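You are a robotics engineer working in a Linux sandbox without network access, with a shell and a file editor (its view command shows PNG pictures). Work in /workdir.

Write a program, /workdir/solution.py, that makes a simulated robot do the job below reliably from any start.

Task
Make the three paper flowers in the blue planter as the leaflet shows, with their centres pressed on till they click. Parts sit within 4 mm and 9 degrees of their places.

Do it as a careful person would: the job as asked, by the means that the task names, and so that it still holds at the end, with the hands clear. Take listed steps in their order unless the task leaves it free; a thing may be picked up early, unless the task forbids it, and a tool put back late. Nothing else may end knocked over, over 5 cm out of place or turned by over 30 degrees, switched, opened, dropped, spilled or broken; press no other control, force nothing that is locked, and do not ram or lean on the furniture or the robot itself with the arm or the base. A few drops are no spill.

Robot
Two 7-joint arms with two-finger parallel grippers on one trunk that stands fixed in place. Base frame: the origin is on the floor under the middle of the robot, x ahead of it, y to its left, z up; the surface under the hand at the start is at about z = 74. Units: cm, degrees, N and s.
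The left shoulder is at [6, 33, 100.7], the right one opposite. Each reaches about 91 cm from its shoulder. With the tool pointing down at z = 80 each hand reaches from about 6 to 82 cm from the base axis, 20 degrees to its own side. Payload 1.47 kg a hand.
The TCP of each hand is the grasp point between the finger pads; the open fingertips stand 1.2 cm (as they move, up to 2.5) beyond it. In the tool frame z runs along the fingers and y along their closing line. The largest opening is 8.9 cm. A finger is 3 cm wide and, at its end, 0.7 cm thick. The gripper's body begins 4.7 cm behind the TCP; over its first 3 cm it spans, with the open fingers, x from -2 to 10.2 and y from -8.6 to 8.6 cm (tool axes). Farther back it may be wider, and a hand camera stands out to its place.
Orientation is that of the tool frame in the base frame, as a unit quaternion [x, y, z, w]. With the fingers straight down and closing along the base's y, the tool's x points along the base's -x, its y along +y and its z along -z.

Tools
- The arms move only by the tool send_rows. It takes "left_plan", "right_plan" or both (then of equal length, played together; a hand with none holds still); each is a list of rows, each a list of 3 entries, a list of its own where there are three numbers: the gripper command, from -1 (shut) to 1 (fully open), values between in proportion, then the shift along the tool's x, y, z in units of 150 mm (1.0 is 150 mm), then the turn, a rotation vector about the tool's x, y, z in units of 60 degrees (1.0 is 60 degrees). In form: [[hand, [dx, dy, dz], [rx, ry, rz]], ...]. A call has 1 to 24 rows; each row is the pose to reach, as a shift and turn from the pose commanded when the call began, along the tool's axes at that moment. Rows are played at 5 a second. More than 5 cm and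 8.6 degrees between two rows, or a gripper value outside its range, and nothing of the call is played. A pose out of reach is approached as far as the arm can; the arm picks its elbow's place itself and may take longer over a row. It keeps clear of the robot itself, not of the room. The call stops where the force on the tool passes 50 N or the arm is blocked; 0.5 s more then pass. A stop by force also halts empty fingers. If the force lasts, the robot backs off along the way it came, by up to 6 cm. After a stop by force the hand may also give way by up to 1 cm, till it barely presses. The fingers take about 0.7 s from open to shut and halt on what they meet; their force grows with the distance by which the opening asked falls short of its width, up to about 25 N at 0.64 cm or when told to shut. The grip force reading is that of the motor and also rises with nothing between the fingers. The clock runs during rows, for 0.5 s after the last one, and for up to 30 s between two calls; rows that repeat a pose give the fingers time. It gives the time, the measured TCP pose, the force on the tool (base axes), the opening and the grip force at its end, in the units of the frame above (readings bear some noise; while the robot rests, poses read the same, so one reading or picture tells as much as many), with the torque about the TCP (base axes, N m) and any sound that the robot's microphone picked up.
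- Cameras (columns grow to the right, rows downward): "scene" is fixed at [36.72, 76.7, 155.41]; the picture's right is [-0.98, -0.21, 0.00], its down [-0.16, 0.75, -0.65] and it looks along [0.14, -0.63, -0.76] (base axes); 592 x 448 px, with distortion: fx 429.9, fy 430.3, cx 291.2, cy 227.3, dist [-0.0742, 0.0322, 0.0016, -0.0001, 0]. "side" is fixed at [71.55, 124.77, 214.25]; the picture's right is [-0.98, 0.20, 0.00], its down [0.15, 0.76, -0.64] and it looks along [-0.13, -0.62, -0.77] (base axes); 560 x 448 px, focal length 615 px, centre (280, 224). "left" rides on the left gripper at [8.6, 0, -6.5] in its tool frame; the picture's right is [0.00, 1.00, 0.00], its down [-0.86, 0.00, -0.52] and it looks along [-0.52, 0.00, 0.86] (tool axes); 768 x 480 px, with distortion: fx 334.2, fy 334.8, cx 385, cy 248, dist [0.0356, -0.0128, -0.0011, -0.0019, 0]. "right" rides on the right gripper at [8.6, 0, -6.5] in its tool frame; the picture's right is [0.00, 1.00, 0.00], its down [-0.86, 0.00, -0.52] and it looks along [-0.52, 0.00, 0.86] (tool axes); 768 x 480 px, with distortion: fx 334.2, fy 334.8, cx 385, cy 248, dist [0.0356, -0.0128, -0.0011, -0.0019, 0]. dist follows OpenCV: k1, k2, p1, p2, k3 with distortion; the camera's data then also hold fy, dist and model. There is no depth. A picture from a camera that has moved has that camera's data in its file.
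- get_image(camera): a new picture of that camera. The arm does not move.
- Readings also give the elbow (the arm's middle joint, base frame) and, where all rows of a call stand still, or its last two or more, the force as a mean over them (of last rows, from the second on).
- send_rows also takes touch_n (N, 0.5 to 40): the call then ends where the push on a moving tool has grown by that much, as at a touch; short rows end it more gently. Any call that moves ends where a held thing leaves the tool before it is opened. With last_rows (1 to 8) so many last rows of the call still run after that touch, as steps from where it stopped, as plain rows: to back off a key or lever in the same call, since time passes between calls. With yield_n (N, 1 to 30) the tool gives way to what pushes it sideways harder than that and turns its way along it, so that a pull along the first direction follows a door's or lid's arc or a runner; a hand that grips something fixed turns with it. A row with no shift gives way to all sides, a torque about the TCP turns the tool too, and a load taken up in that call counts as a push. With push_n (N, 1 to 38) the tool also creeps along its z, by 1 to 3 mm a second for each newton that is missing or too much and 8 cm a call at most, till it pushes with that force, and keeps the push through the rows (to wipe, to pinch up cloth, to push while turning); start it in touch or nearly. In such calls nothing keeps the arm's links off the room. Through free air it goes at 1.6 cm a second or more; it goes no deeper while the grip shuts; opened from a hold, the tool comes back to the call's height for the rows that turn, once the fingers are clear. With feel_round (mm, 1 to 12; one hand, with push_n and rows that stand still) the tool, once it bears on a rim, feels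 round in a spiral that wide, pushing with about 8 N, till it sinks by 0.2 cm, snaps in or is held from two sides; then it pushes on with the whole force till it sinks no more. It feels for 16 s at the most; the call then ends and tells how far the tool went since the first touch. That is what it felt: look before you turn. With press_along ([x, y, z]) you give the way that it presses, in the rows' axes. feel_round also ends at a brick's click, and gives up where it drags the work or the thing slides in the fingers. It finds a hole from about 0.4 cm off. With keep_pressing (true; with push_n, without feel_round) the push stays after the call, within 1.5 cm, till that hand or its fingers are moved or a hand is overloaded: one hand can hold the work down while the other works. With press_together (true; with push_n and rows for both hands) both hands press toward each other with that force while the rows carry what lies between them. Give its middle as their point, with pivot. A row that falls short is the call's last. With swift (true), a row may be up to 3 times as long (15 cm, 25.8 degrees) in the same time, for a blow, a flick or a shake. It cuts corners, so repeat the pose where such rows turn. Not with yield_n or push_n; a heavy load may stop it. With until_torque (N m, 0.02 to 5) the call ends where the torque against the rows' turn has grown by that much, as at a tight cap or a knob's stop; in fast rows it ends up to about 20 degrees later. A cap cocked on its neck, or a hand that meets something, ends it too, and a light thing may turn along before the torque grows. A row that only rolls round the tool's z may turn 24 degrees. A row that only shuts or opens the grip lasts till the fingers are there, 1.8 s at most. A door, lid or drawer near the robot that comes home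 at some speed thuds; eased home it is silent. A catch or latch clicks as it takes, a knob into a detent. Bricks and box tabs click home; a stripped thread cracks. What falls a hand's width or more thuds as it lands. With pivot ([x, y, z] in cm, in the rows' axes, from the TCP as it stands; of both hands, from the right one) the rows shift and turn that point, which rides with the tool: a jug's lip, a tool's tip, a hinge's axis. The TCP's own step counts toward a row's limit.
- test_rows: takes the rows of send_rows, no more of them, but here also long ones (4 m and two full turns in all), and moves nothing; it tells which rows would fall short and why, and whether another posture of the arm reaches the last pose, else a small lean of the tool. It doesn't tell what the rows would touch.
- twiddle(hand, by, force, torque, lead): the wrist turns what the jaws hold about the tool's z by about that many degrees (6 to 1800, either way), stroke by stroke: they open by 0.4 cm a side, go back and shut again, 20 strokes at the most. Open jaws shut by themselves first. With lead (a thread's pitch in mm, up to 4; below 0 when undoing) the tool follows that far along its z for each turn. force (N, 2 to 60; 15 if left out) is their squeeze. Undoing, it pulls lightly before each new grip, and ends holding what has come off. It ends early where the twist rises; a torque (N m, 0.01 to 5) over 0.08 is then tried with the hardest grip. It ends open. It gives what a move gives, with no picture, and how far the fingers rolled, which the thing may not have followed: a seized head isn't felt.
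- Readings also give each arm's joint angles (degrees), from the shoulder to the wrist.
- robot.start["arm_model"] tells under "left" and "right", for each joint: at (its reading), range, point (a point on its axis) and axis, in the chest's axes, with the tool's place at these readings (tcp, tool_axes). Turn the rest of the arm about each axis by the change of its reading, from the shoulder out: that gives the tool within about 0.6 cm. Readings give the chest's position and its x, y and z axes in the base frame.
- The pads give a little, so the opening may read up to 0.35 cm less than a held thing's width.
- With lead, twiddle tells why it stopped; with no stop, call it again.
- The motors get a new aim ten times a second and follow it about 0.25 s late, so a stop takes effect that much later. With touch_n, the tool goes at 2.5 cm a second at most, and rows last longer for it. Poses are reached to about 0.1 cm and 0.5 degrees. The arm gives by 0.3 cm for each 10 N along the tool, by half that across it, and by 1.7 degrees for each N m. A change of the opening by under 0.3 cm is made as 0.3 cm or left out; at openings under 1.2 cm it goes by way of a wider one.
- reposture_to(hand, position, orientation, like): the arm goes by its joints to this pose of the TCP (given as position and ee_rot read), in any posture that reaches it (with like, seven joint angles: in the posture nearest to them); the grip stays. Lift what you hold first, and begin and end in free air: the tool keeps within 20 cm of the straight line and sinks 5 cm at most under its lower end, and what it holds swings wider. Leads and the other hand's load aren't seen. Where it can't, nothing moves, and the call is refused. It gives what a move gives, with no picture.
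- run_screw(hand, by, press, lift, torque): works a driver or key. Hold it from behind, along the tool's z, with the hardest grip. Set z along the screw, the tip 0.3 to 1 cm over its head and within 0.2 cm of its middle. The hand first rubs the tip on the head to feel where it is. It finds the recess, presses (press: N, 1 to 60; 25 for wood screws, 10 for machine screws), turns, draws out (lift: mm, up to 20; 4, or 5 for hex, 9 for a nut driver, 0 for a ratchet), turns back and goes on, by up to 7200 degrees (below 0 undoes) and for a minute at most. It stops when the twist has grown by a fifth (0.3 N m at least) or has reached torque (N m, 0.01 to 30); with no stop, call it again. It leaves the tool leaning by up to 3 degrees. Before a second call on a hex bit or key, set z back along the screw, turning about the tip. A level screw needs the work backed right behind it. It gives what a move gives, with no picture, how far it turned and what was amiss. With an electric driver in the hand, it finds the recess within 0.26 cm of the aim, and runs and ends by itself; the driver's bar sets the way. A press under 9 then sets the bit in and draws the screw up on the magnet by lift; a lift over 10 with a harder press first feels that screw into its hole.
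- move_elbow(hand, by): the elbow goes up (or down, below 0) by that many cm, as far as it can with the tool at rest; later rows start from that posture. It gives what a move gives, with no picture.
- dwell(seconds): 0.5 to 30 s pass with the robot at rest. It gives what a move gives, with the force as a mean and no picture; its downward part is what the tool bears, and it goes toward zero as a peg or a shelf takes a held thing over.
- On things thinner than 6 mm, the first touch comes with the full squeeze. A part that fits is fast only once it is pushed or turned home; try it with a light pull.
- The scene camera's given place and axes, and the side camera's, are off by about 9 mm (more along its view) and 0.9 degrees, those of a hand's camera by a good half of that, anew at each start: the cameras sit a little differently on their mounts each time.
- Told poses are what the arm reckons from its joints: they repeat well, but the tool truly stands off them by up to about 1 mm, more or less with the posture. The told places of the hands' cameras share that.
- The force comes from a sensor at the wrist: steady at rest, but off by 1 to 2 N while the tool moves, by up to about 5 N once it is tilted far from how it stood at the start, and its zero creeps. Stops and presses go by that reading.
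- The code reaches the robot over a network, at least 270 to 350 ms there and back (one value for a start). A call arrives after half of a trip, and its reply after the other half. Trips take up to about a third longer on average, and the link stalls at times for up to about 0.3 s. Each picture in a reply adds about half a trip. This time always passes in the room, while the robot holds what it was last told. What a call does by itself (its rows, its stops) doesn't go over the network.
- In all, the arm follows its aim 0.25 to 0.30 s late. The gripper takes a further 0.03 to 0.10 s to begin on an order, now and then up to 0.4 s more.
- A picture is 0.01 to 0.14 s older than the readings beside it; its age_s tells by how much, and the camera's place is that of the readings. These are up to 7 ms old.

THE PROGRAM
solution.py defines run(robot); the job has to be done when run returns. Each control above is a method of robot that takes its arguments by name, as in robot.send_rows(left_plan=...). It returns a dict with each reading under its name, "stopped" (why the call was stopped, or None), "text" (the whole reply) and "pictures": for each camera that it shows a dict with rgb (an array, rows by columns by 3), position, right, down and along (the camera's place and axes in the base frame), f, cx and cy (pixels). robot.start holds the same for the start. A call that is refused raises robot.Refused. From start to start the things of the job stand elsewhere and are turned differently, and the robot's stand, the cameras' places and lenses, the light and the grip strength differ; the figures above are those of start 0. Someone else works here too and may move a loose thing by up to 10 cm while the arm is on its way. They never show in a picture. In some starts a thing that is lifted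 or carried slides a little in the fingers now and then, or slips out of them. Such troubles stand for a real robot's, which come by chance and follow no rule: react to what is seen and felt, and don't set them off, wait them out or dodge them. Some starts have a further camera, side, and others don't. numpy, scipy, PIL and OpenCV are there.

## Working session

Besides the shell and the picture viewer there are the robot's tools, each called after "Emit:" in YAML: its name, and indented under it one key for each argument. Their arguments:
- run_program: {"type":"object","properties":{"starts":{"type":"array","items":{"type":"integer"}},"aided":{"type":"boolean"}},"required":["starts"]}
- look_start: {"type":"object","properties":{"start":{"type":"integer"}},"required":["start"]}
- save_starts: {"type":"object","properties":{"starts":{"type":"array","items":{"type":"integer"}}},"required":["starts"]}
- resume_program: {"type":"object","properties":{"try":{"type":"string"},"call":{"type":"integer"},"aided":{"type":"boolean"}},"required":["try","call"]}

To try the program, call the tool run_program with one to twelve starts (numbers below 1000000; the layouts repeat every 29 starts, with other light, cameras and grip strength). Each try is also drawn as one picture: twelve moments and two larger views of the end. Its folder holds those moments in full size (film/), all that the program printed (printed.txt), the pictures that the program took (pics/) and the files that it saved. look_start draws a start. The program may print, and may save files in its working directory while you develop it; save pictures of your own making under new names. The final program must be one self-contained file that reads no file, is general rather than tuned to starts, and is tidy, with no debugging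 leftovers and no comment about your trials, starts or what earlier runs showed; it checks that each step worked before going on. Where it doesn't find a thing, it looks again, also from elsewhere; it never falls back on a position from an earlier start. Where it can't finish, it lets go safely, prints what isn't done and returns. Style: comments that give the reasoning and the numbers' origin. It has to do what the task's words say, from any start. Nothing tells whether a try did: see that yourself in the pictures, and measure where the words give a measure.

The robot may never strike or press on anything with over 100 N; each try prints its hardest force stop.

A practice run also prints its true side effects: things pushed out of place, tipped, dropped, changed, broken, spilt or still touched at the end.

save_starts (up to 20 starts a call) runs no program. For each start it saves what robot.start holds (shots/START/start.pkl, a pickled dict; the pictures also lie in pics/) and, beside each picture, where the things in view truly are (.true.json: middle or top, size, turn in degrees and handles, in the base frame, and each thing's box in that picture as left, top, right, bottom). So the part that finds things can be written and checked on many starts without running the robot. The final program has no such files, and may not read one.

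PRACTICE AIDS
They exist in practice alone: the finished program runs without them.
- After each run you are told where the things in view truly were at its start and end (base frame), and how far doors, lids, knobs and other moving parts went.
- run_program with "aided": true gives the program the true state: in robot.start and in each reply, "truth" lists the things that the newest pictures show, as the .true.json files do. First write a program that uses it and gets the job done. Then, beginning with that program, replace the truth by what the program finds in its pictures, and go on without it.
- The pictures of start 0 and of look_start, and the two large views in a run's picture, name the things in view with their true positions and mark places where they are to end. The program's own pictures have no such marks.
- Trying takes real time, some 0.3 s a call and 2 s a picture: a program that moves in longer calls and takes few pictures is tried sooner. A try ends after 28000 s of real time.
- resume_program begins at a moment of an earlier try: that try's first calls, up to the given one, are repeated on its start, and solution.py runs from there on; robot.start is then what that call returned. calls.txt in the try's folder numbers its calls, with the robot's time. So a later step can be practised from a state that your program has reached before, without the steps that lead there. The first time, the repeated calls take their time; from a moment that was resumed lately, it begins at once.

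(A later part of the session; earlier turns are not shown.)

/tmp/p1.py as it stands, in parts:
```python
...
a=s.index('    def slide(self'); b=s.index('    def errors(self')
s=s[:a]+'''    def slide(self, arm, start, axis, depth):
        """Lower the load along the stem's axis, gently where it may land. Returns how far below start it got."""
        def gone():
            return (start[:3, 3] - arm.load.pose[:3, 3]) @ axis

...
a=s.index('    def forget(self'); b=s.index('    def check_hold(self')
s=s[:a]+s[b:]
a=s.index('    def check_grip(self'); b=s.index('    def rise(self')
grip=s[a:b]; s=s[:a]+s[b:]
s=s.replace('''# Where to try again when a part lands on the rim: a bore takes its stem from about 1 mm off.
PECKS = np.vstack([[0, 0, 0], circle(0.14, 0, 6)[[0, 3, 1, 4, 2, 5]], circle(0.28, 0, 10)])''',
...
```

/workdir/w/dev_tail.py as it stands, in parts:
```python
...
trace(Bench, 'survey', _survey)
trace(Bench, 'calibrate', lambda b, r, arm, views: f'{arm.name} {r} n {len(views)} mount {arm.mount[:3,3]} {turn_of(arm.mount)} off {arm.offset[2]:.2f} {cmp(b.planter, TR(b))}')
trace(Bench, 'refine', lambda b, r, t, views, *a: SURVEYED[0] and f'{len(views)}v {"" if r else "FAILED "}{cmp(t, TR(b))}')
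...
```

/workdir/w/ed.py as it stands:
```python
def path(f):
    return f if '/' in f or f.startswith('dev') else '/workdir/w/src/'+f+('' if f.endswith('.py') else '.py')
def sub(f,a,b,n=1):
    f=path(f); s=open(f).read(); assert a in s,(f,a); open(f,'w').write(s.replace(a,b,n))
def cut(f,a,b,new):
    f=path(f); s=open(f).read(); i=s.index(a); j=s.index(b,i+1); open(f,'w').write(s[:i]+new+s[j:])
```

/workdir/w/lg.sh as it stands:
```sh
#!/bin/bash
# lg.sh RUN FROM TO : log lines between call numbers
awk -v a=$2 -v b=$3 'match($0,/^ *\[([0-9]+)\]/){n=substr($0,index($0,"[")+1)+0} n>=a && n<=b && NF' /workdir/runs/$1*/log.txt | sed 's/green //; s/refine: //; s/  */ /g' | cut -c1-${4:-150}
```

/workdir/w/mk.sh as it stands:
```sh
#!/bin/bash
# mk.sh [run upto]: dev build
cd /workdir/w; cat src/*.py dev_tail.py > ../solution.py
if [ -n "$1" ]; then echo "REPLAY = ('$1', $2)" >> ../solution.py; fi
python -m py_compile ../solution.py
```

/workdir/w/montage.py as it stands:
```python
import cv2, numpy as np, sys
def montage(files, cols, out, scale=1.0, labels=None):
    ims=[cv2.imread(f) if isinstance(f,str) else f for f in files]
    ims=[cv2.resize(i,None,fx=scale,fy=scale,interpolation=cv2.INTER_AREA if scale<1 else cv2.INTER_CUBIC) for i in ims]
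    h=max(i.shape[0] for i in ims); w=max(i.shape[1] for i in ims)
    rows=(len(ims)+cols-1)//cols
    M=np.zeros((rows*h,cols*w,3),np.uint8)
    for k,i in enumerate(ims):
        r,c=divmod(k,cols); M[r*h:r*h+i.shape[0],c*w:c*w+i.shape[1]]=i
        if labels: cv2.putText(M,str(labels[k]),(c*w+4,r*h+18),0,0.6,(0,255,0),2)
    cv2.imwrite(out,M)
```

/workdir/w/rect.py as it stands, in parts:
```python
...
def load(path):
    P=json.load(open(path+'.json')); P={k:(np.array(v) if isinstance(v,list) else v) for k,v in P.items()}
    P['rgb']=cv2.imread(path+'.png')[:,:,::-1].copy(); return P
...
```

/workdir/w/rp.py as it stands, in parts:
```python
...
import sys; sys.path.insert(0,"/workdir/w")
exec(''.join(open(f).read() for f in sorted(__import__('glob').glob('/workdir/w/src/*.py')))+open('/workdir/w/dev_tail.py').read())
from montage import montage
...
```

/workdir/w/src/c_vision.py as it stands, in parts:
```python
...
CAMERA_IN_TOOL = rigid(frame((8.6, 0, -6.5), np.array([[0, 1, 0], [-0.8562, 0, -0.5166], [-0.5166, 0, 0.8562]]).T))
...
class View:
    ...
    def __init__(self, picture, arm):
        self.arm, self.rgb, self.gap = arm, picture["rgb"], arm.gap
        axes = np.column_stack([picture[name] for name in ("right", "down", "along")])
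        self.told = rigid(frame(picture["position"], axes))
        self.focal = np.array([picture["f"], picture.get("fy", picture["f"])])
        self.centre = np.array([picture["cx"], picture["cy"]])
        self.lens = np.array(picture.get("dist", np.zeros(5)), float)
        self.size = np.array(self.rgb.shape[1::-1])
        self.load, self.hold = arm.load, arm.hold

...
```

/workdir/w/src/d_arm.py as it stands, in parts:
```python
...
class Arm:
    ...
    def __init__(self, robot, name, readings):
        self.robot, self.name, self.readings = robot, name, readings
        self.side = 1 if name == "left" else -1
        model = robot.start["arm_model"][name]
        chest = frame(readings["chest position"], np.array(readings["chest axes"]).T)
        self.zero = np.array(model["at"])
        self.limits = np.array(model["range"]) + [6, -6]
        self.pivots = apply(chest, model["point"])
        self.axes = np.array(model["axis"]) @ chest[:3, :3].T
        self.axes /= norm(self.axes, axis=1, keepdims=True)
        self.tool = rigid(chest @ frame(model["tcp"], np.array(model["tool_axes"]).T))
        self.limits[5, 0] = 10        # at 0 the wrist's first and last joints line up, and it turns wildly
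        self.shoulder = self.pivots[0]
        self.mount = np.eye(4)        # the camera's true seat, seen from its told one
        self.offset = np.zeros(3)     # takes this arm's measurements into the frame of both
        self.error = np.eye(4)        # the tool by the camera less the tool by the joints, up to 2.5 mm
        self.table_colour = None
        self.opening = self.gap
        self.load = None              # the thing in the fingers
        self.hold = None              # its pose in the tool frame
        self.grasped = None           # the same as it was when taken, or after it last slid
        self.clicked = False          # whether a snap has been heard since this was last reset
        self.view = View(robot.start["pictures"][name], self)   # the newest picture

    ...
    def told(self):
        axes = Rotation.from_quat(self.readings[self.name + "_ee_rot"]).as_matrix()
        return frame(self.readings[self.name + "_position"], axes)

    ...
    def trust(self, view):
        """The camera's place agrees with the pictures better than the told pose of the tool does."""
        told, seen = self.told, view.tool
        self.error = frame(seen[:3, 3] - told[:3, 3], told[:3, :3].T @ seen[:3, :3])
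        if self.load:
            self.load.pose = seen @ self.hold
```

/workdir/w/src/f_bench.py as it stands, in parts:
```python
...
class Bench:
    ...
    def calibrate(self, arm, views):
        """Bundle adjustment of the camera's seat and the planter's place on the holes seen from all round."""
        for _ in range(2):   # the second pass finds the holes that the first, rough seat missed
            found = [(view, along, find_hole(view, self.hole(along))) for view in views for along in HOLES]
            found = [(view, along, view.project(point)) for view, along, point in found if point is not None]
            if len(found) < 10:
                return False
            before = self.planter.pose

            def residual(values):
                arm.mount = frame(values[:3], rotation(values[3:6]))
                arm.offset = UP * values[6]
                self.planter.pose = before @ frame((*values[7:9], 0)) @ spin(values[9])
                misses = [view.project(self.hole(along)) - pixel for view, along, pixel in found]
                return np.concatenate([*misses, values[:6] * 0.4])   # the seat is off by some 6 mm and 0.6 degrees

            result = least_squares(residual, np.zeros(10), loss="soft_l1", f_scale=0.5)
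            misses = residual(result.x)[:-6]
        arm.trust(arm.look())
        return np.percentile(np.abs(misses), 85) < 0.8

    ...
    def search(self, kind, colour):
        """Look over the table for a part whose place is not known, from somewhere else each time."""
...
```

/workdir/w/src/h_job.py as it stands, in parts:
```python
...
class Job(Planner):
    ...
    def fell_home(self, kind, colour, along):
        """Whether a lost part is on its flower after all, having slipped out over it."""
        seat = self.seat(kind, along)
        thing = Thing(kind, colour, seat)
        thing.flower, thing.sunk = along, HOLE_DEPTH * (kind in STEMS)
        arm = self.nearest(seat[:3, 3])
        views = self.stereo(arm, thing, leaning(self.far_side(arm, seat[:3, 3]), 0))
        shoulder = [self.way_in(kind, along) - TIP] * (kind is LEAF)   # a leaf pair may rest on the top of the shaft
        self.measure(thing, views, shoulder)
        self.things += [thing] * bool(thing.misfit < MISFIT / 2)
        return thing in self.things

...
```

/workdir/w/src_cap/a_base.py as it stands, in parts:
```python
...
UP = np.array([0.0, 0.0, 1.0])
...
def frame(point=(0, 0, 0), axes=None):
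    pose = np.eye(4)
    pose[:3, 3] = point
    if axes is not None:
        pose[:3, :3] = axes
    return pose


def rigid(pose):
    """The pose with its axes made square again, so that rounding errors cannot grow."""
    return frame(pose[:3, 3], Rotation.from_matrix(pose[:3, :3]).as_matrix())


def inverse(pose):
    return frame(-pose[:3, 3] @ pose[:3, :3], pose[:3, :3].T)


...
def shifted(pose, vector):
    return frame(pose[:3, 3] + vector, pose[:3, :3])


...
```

```bash
cd /workdir/w; cat > zb2.py <<'E'
exec(open('rp.py').read())
for d in sorted(sum([glob.glob('/workdir/runs/'+p+'*') for p in sys.argv[1:]],[])):
    R=pickle.load(open(d+'/rec.pkl','rb')); rd=dict(R['start']); D={'left':[],'right':[]}
    for n,kw,r in R['log']:
        rd.update(r)
        if n=='get_image':
            h=kw['camera']; pic=r['pictures'][h]; cam=rigid(frame(pic['position'],np.column_stack([pic[k] for k in('right','down','along')])))@inverse(CAMERA_IN_TOOL)
            D[h].append((cam[:3,:3],cam[:3,3]-rd[h+'_position']))
    for h in D:
        X=np.vstack([np.c_[Rm,np.eye(3)] for Rm,e in D[h]]); y=np.concatenate([e for Rm,e in D[h]]); w=np.linalg.lstsq(X,y,rcond=None)[0]
        S=R['snaps'][-1]; a=[a for a in S['arms'] if a['name']==h][0]
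        print(d[14:],h[0],len(D[h]),'tool',w[:3],'base',w[3:],'res',(X@w-y).reshape(-1,3).std(0),'off %.2f mz %.2f'%(a['offset'][2],a['mount'][2,3]))
E
python zb2.py 062 | cut -c5-
```

```text
start81 l 78 tool [0.03 0.01 0.01] base [-0.    0.1  -0.01] res [0.02 0.03 0.03] off 0.03 mz 0.93
start81 r 127 tool [-0.2 -0.   0.4] base [0.07 0.01 0.18] res [0.03 0.03 0.03] off -0.23 mz -1.76
start87 l 152 tool [0.03 0.   0.02] base [0.11 0.05 0.  ] res [0.03 0.03 0.03] off 0.03 mz 1.09
start87 r 85 tool [ 0.02 -0.01  0.04] base [ 0.04 -0.05  0.23] res [0.03 0.03 0.03] off -0.22 mz 0.48
start88 l 218 tool [ 0.03 -0.01  0.02] base [0.06 0.06 0.  ] res [0.03 0.03 0.03] off 0.03 mz 0.54
start88 r 147 tool [-0.13 -0.02  0.28] base [ 0.05 -0.04  0.19] res [0.03 0.04 0.03] off -0.17 mz -1.60
start89 l 123 tool [0.03 0.01 0.03] base [ 0.12  0.04 -0.01] res [0.03 0.03 0.03] off 0.08 mz -1.03
start89 r 102 tool [ 0.05  0.   -0.01] base [ 0.06 -0.07  0.17] res [0.03 0.03 0.03] off -0.21 mz 1.48
start90 l 119 tool [ 0.02 -0.01  0.02] base [ 0.1  -0.04  0.01] res [0.03 0.03 0.03] off 0.01 mz 0.30
start90 r 128 tool [ 0.02 -0.01  0.04] base [-0.02 -0.07  0.23] res [0.02 0.03 0.02] off -0.30 mz 0.01
start91 l 135 tool [0.03 0.   0.01] base [ 0.1   0.02 -0.01] res [0.02 0.03 0.03] off -0.00 mz 0.74
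start91 r 147 tool [ 0.02 -0.    0.03] base [ 0.02 -0.06  0.2 ] res [0.03 0.03 0.03] off -0.28 mz -0.80
start92 l 84 tool [0.03 0.01 0.02] base [ 0.03  0.11 -0.  ] res [0.03 0.03 0.04] off 0.01 mz 0.30
start92 r 136 tool [0.03 0.   0.02] base [0.08 0.   0.19] res [0.03 0.03 0.03] off -0.22 mz -0.07
start93 l 124 tool [ 0.02 -0.01  0.03] base [ 0.09 -0.04  0.01] res [0.02 0.03 0.03] off -0.04 mz 0.10
start93 r 96 tool [ 0.04 -0.01  0.02] base [-0.02 -0.05  0.17] res [0.03 0.04 0.03] off -0.21 mz -1.03
start94 l 171 tool [ 0.01 -0.    0.04] base [ 0.05 -0.12  0.03] res [0.02 0.03 0.03] off 0.06 mz -0.04
start94 r 59 tool [ 0.02 -0.    0.02] base [-0.07 -0.05  0.24] res [0.02 0.02 0.03] off -0.22 mz -0.45
start95 l 74 tool [ 0.03 -0.01  0.02] base [-0.07 -0.1  -0.  ] res [0.03 0.03 0.04] off 0.05 mz -0.41
start95 r 156 tool [ 0.03 -0.01  0.03] base [-0.07  0.04  0.25] res [0.02 0.03 0.03] off -0.24 mz 1.05
```

```bash
cd /workdir/w; python zb2.py 032 036 049 059 060 062 > zb2.txt; python - <<'E'
import re,numpy as np
np.set_printoptions(precision=3,suppress=True)
A=[]
for l in open('/workdir/w/zb2.txt'):
    m=re.search(r' (\d+) tool \[([^\]]*)\] base \[([^\]]*)\].*mz (\S+)',l); t=np.array(m[2].split(),float)
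    if int(m[1])<30: continue
    al=t@[-0.5166,0,0.8562]; A.append([al,t@[-0.8562,0,-0.5166],t[1],float(m[4])])
    if abs(al)>0.07: print(l[:15],np.array(A[-1]))
A=np.array(A); print(len(A),np.median(A,0),A.std(0),A.min(0),A.max(0))
import pickle
R=pickle.load(open('/workdir/runs/062_start81/rec.pkl','rb')); print([k for k in R['start']]); print(R['start']['pictures']['right'].keys(), R['start']['arm_model']['right'].keys())
E
grep -n "CAMERA_IN_TOOL" src/*.py | cut -c1-160
```

```text
032_start19 r 7 [ 0.154 -0.035 -0.    -1.45 ]
059_start78 l 1 [ 0.243 -0.042  0.01  -1.56 ]
060_start78 l 1 [ 0.238 -0.05  -0.    -1.57 ]
062_start81 r 1 [ 0.446 -0.035 -0.    -1.76 ]
062_start88 r 1 [ 0.307 -0.033 -0.02  -1.6  ]
118 [ 0.01  -0.038  0.     0.065] [0.06  0.008 0.007 0.692] [-0.057 -0.099 -0.02  -1.76 ] [ 0.446 -0.022  0.02   1.52 ]
['stopped', 'text', 'clock', 'left_position', 'left_ee_rot', 'left_force', 'left_torque', 'left_finger_gap', 'left_grasp_force', 'left_joint angles', 'left_elbow', 'right_position', 'right_ee_rot', 'right_force', 'right_torque', 'right_finger_gap', 'right_grasp_force', 'right_joint angles', 'right_elbow', 'chest position', 'chest axes', 'truth', 'pictures', 'arm_model']
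dict_keys(['position', 'right', 'down', 'along', 'f', 'cx', 'cy', 'fy', 'dist', 'model', 'age_s', 'rgb']) dict_keys(['at', 'range', 'point', 'axis', 'slides', 'tcp', 'tool_axes'])
src/c_vision.py:3:CAMERA_IN_TOOL = rigid(frame((8.6, 0, -6.5), np.array([[0, 1, 0], [-0.8562, 0, -0.5166], [-0.5166, 0, 0.8562]]).T))
src/c_vision.py:84:        return shifted(self.told @ inverse(CAMERA_IN_TOOL), self.arm.offset)
src/c_vision.py:89:        view.told = shifted(tool, -self.arm.offset) @ CAMERA_IN_TOOL
src/f_bench.py:16:    return frame(point - axes @ apply(CAMERA_IN_TOOL, sight), axes)
```

```bash
cd /workdir/w; python - <<'E'
from ed import *
sub('c_vision','return shifted(self.told @ inverse(CAMERA_IN_TOOL), self.arm.offset)','return shifted(self.told @ inverse(self.arm.camera_in_tool), self.arm.offset)')
sub('c_vision','view.told = shifted(tool, -self.arm.offset) @ CAMERA_IN_TOOL','view.told = shifted(tool, -self.arm.offset) @ self.arm.camera_in_tool')
sub('c_vision','''        self.told = rigid(frame(picture["position"], axes))
''','''        self.told, self.told_tool = rigid(frame(picture["position"], axes)), arm.told
''')
sub('d_arm','''        self.mount = np.eye(4)        # the camera's true seat, seen from its told one
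''','''        self.camera_in_tool = CAMERA_IN_TOOL   # as it is told
        self.mount = np.eye(4)        # the camera's true place, seen from its told one
''')
sub('d_arm','''        told, seen = self.told, view.tool
''','''        told, seen = view.told_tool, view.tool
''')
sub('f_bench','''        """Bundle adjustment of the camera's seat and the planter's place on the holes seen from all round."""
        for _ in range(2):   # the second pass finds the holes that the first, rough seat missed
''','''        """Bundle adjustment of the camera's mount and the planter's place on the holes seen from all round."""
        # The camera's told place in the tool may differ from the nominal one by some millimetres along its view.
        # That part of the gap between the two told poses turns with the hand; the rest of it does not.
        terms = np.vstack([np.column_stack([view.told[:3, 2], np.eye(3)]) for view in views])
        gaps = np.concatenate([(view.told @ inverse(CAMERA_IN_TOOL) - view.told_tool)[:3, 3] for view in views])
        arm.camera_in_tool = CAMERA_IN_TOOL @ frame(UP * np.linalg.lstsq(terms, gaps, rcond=None)[0][0])
        for _ in range(2):   # the second pass finds the holes that the first, rough mount missed
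''')
sub('f_bench',"# the seat is off by some","# the mount is off by some")
sub('dev_tail.py',"off {arm.offset[2]:.2f} {cmp","off {arm.offset[2]:.2f} along {(inverse(CAMERA_IN_TOOL) @ arm.camera_in_tool)[2,3]:.2f} errz {arm.error[2,3]:.2f} {cmp")
E
cat > zb3.py <<'E'
exec(open('rp.py').read())
out=[]
for d in sorted(sum([glob.glob('/workdir/runs/'+p+'*') for p in sys.argv[1:]],[])):
    R=pickle.load(open(d+'/rec.pkl','rb')); rd=dict(R['start']); D={'left':[],'right':[]}
    for n,kw,r in [('get_image',{'camera':h},R['start']) for h in D]+R['log']:
        rd.update(r)
        if n=='get_image':
            h=kw['camera']; pic=r['pictures'][h]; cam=rigid(frame(pic['position'],np.column_stack([pic[k] for k in('right','down','along')])))
            D[h].append((cam[:3,2],(cam@inverse(CAMERA_IN_TOOL))[:3,3]-rd[h+'_position']))
    for h in D:
        f=lambda D:np.linalg.lstsq(np.vstack([np.c_[a,np.eye(3)] for a,e in D]),np.concatenate([e for a,e in D]),rcond=None)[0][0]
        if len(D[h])>30: out.append([f(D[h][:14]),f(D[h])])
A=np.array(out); d=A[:,0]-A[:,1]; print(len(A),d.mean(),d.std(),d.min(),d.max()); print(A[A[:,1]>0.1]); print(A[A[:,1]<0.1].mean(0),A[A[:,1]<0.1].std(0))
E
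python zb3.py 032 036 049 059 060 062
```

```text
118 -0.03986583112298211 0.025407586837754743 -0.1435726766001613 0.01991750905406385
[[0.11 0.14]
 [0.21 0.23]
 [0.19 0.21]
 [0.45 0.51]
 [0.26 0.3 ]]
[-0.05 -0.01] [0.03 0.03]
```

```bash
cd /workdir/w; python - <<'E'
from ed import *
sub('f_bench','''may differ from the nominal one by some millimetres along its view.''','''may lie some millimetres ahead of the nominal one, along its view.''')
sub('f_bench','frame(UP * np.linalg.lstsq(terms, gaps, rcond=None)[0][0])','frame(UP * max(0, np.linalg.lstsq(terms, gaps, rcond=None)[0][0]))')
E
./mk.sh; ./lg.sh 062_start95 150 420 125 | grep -i "leaf\|slide\|take\|Adjust" | sed 's/leaf pair/L/' | sed -n '1,44p'
```

```text
[168] take: gap 1.09 above plan 0.02 F [-0.1 0.5 -0.1]
[178] slide: gone 3.35/3.50 F [ 0.1 -0.1 0.5]
[184] choose: L [ 51. -49.] cost 6.2 right (90, -38) True
[196] 2v L [ 50.88 -49.25 73.95] y83 t1 mf 0.00 | err [-0.13 -0.05 -0.05] yaw -0 tilt 0
[196] choose: L [ 51. -49.] cost 6.1 right (90, -38) True
[198] 1v L [ 50.89 -49.22 73.95] y82 t1 mf 0.00 | err [-0.12 -0.03 -0.05] yaw -1 tilt 0
[202] take: gap 1.73 above plan 0.00 F [ 0. 0.6 -0.1]
[204] 1v L [ 50.84 -49.2 76.9 ] y82 t0 mf 0.00 | err [-0.16 -0.1 0. ] yaw -1 tilt 0
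[208] 1v L [58.45 5.29 91.23] y127 t0 mf 0.00 | err [-0.15 -0.11 0.03] yaw 0 tilt 0
[210] 1v L [58.48 5.07 89.61] y127 t0 mf 0.00 | err [-0.13 -0.13 0.01] yaw 0 tilt 0
[214] slide: gone 3.19/8.35 F [0.5 0.6 1.9]
[219] slide: gone 8.34/8.35 F [0.3 0.7 0.6]
[227] 2v L [58.49 5.14 80.25] y126 t3 mf 0.05 | err [-0.1 -0.03 -0.25] yaw -1 tilt 0
[227] inspect: L errors [-0.2 0.03 -1.46] clock 463.0 cpu 64
[227] choose: L [ 67. -48.] cost 6.4 right (210, -38) True
[244] 2v L [ 67.46 -48.46 73.96] y39 t1 mf 0.00 | err [-0.15 -0.14 -0.04] yaw 0 tilt 0
[244] choose: L [ 67. -48.] cost 5.8 right (210, -38) True
[246] 1v L [ 67.47 -48.44 73.97] y39 t1 mf 0.00 | err [-0.13 -0.12 -0.03] yaw 0 tilt 0
[250] take: gap 1.73 above plan 0.07 F [ 0.8 -0.1 0.3]
[252] 1v L [ 67.46 -48.51 77.01] y39 t0 mf 0.00 | err [-0.14 -0.1 0.01] yaw -1 tilt 0
[256] 1v L [ 59.02 -12.42 91.15] y130 t0 mf 0.01 | err [-0.08 -0.12 -0.05] yaw -1 tilt 0
[258] 1v L [ 59.13 -12.46 89.61] y128 t1 mf 0.00 | err [-0.07 -0.15 0.01] yaw -1 tilt 0
[262] slide: gone 3.19/8.35 F [ 1.1 -0.4 2.1]
[265] slide: gone 3.22/8.35 F [1.4 0. 1.9]
[270] slide: gone 8.36/8.35 F [0.8 0.2 1.3]
[278] 2v L [ 59.2 -12.43 80.39] y136 t0 mf 0.00 | err [-0.1 -0.13 -0.11] yaw -0 tilt 0
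[278] inspect: L errors [-0.06 0.07 8.49] clock 560.3 cpu 73
Adjusting L [-0.06 0.07 8.49]
[284] 2v L [ 59.12 -12.44 80.44] y136 t1 mf 0.00 | err [-0.18 -0.13 -0.06] yaw -0 tilt 0
[284] inspect: L errors [-0.01 0.02 8.38] clock 572.8 cpu 74
[286] 1v L [ 59.18 -12.44 80.45] y136 t1 mf 0.00 | err [-0.12 -0.13 -0.05] yaw -0 tilt 0
[290] take: gap 1.76 above plan -0.01 F [0.3 0.4 0.3]
[293] slide: gone 8.36/8.35 F [0.2 0.6 1.1]
[301] 2v L [ 59.18 -12.48 80.34] y137 t1 mf 0.00 | err [-0.11 -0.07 -0.16] yaw 1 tilt 0
[301] inspect: L errors [-0.11 0.06 9.53] clock 606.4 cpu 75
Adjusting L [-0.11 0.06 9.53]
[306] 2v L [ 59.17 -12.47 80.35] y136 t0 mf 0.03 | err [-0.13 -0.07 -0.15] yaw 0 tilt 0
[306] inspect: L errors [-0.1 0.05 8.92] clock 614.0 cpu 76
[310] 1v L [ 59.19 -12.49 80.37] y136 t0 mf 0.00 | err [-0.11 -0.08 -0.13] yaw 0 tilt 0
[314] take: gap 1.76 above plan 0.04 F [ 0.4 0.6 -0.1]
[317] slide: gone 8.48/8.35 F [-0.5 0.3 1.5]
[325] 2v L [ 59.14 -12.43 80.28] y135 t2 mf 0.01 | err [-0.14 -0.03 -0.22] yaw 0 tilt 0
[325] inspect: L errors [-0.17 0.02 8.06] clock 647.6 cpu 78
Adjusting L [-0.17 0.02 8.06]
```

```bash
cd /workdir/w; ls; wc -l src/*.py; cat mk.sh; diff -r src src_bak8 | head -120
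```

```text
a.png
c.py
cal1.py
calib3.py
cen.py
cen2.py
cen3.py
col.png
col1.py
col2.pkl
col2.py
col3.py
d1.py
d1.txt
d2.py
d2.txt
dead.py
dev_head.py
dev_tail.py
dv.py
e1.py
e2.py
e3.py
e4.py
e5.py
e6.py
e7.py
e8.py
ed.py
lg.sh
m0.png
m1.png
mk.sh
montage.py
noise.py
off.py
pecks.py
rect.py
room_013_start0.png
room_013_start11.png
room_013_start4.png
rp.py
score.py
src
src_bak1
src_bak2
src_bak3
src_bak4
src_bak5
src_bak6
src_bak7
src_bak8
src_cap
t1.py
t2.py
t3.py
t4.py
t5.py
t6.py
t7.py
t_cap.py
t_d.py
t_d2.py
t_drop.py
t_flip.py
t_fp.py
t_fp2.py
t_h.py
t_ik.py
t_more.py
t_over.py
t_pl.py
t_pl2.py
t_sh.py
t_shape.py
t_shape2.py
t_sl.py
t_x.py
td.sh
tm.sh
to.sh
top.png
tr.sh
truth.py
v1.py
x1.py
x2.py
x_survey.py
xlib.py
zb.py
zb2.py
zb2.txt
zb3.py
   116 src/a_base.py
   136 src/b_parts.py
   295 src/c_vision.py
   164 src/d_arm.py
   170 src/e_motion.py
   418 src/f_bench.py
   260 src/g_grasp.py
   451 src/h_job.py
  2010 total
#!/bin/bash
# mk.sh [run upto]: dev build
cd /workdir/w; cat src/*.py dev_tail.py > ../solution.py
if [ -n "$1" ]; then echo "REPLAY = ('$1', $2)" >> ../solution.py; fi
python -m py_compile ../solution.py
diff -r src/c_vision.py src_bak8/c_vision.py
71c71
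<         self.told, self.told_tool = rigid(frame(picture["position"], axes)), arm.told
---
>         self.told = rigid(frame(picture["position"], axes))
84c84
<         return shifted(self.told @ inverse(self.arm.camera_in_tool), self.arm.offset)
---
>         return shifted(self.told @ inverse(CAMERA_IN_TOOL), self.arm.offset)
89c89
<         view.told = shifted(tool, -self.arm.offset) @ self.arm.camera_in_tool
---
>         view.told = shifted(tool, -self.arm.offset) @ CAMERA_IN_TOOL
diff -r src/d_arm.py src_bak8/d_arm.py
27,28c27
<         self.camera_in_tool = CAMERA_IN_TOOL   # as it is told
<         self.mount = np.eye(4)        # the camera's true place, seen from its told one
---
>         self.mount = np.eye(4)        # the camera's true seat, seen from its told one
159c158
<         told, seen = view.told_tool, view.tool
---
>         told, seen = self.told, view.tool
diff -r src/f_bench.py src_bak8/f_bench.py
178,184c178,179
<         """Bundle adjustment of the camera's mount and the planter's place on the holes seen from all round."""
<         # The camera's told place in the tool may lie some millimetres ahead of the nominal one, along its view.
<         # That part of the gap between the two told poses turns with the hand; the rest of it does not.
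<         terms = np.vstack([np.column_stack([view.told[:3, 2], np.eye(3)]) for view in views])
<         gaps = np.concatenate([(view.told @ inverse(CAMERA_IN_TOOL) - view.told_tool)[:3, 3] for view in views])
<         arm.camera_in_tool = CAMERA_IN_TOOL @ frame(UP * max(0, np.linalg.lstsq(terms, gaps, rcond=None)[0][0]))
<         for _ in range(2):   # the second pass finds the holes that the first, rough mount missed
---
>         """Bundle adjustment of the camera's seat and the planter's place on the holes seen from all round."""
>         for _ in range(2):   # the second pass finds the holes that the first, rough seat missed
196c191
<                 return np.concatenate([*misses, values[:6] * 0.4])   # the mount is off by some 6 mm and 0.6 degrees
---
>                 return np.concatenate([*misses, values[:6] * 0.4])   # the seat is off by some 6 mm and 0.6 degrees
```

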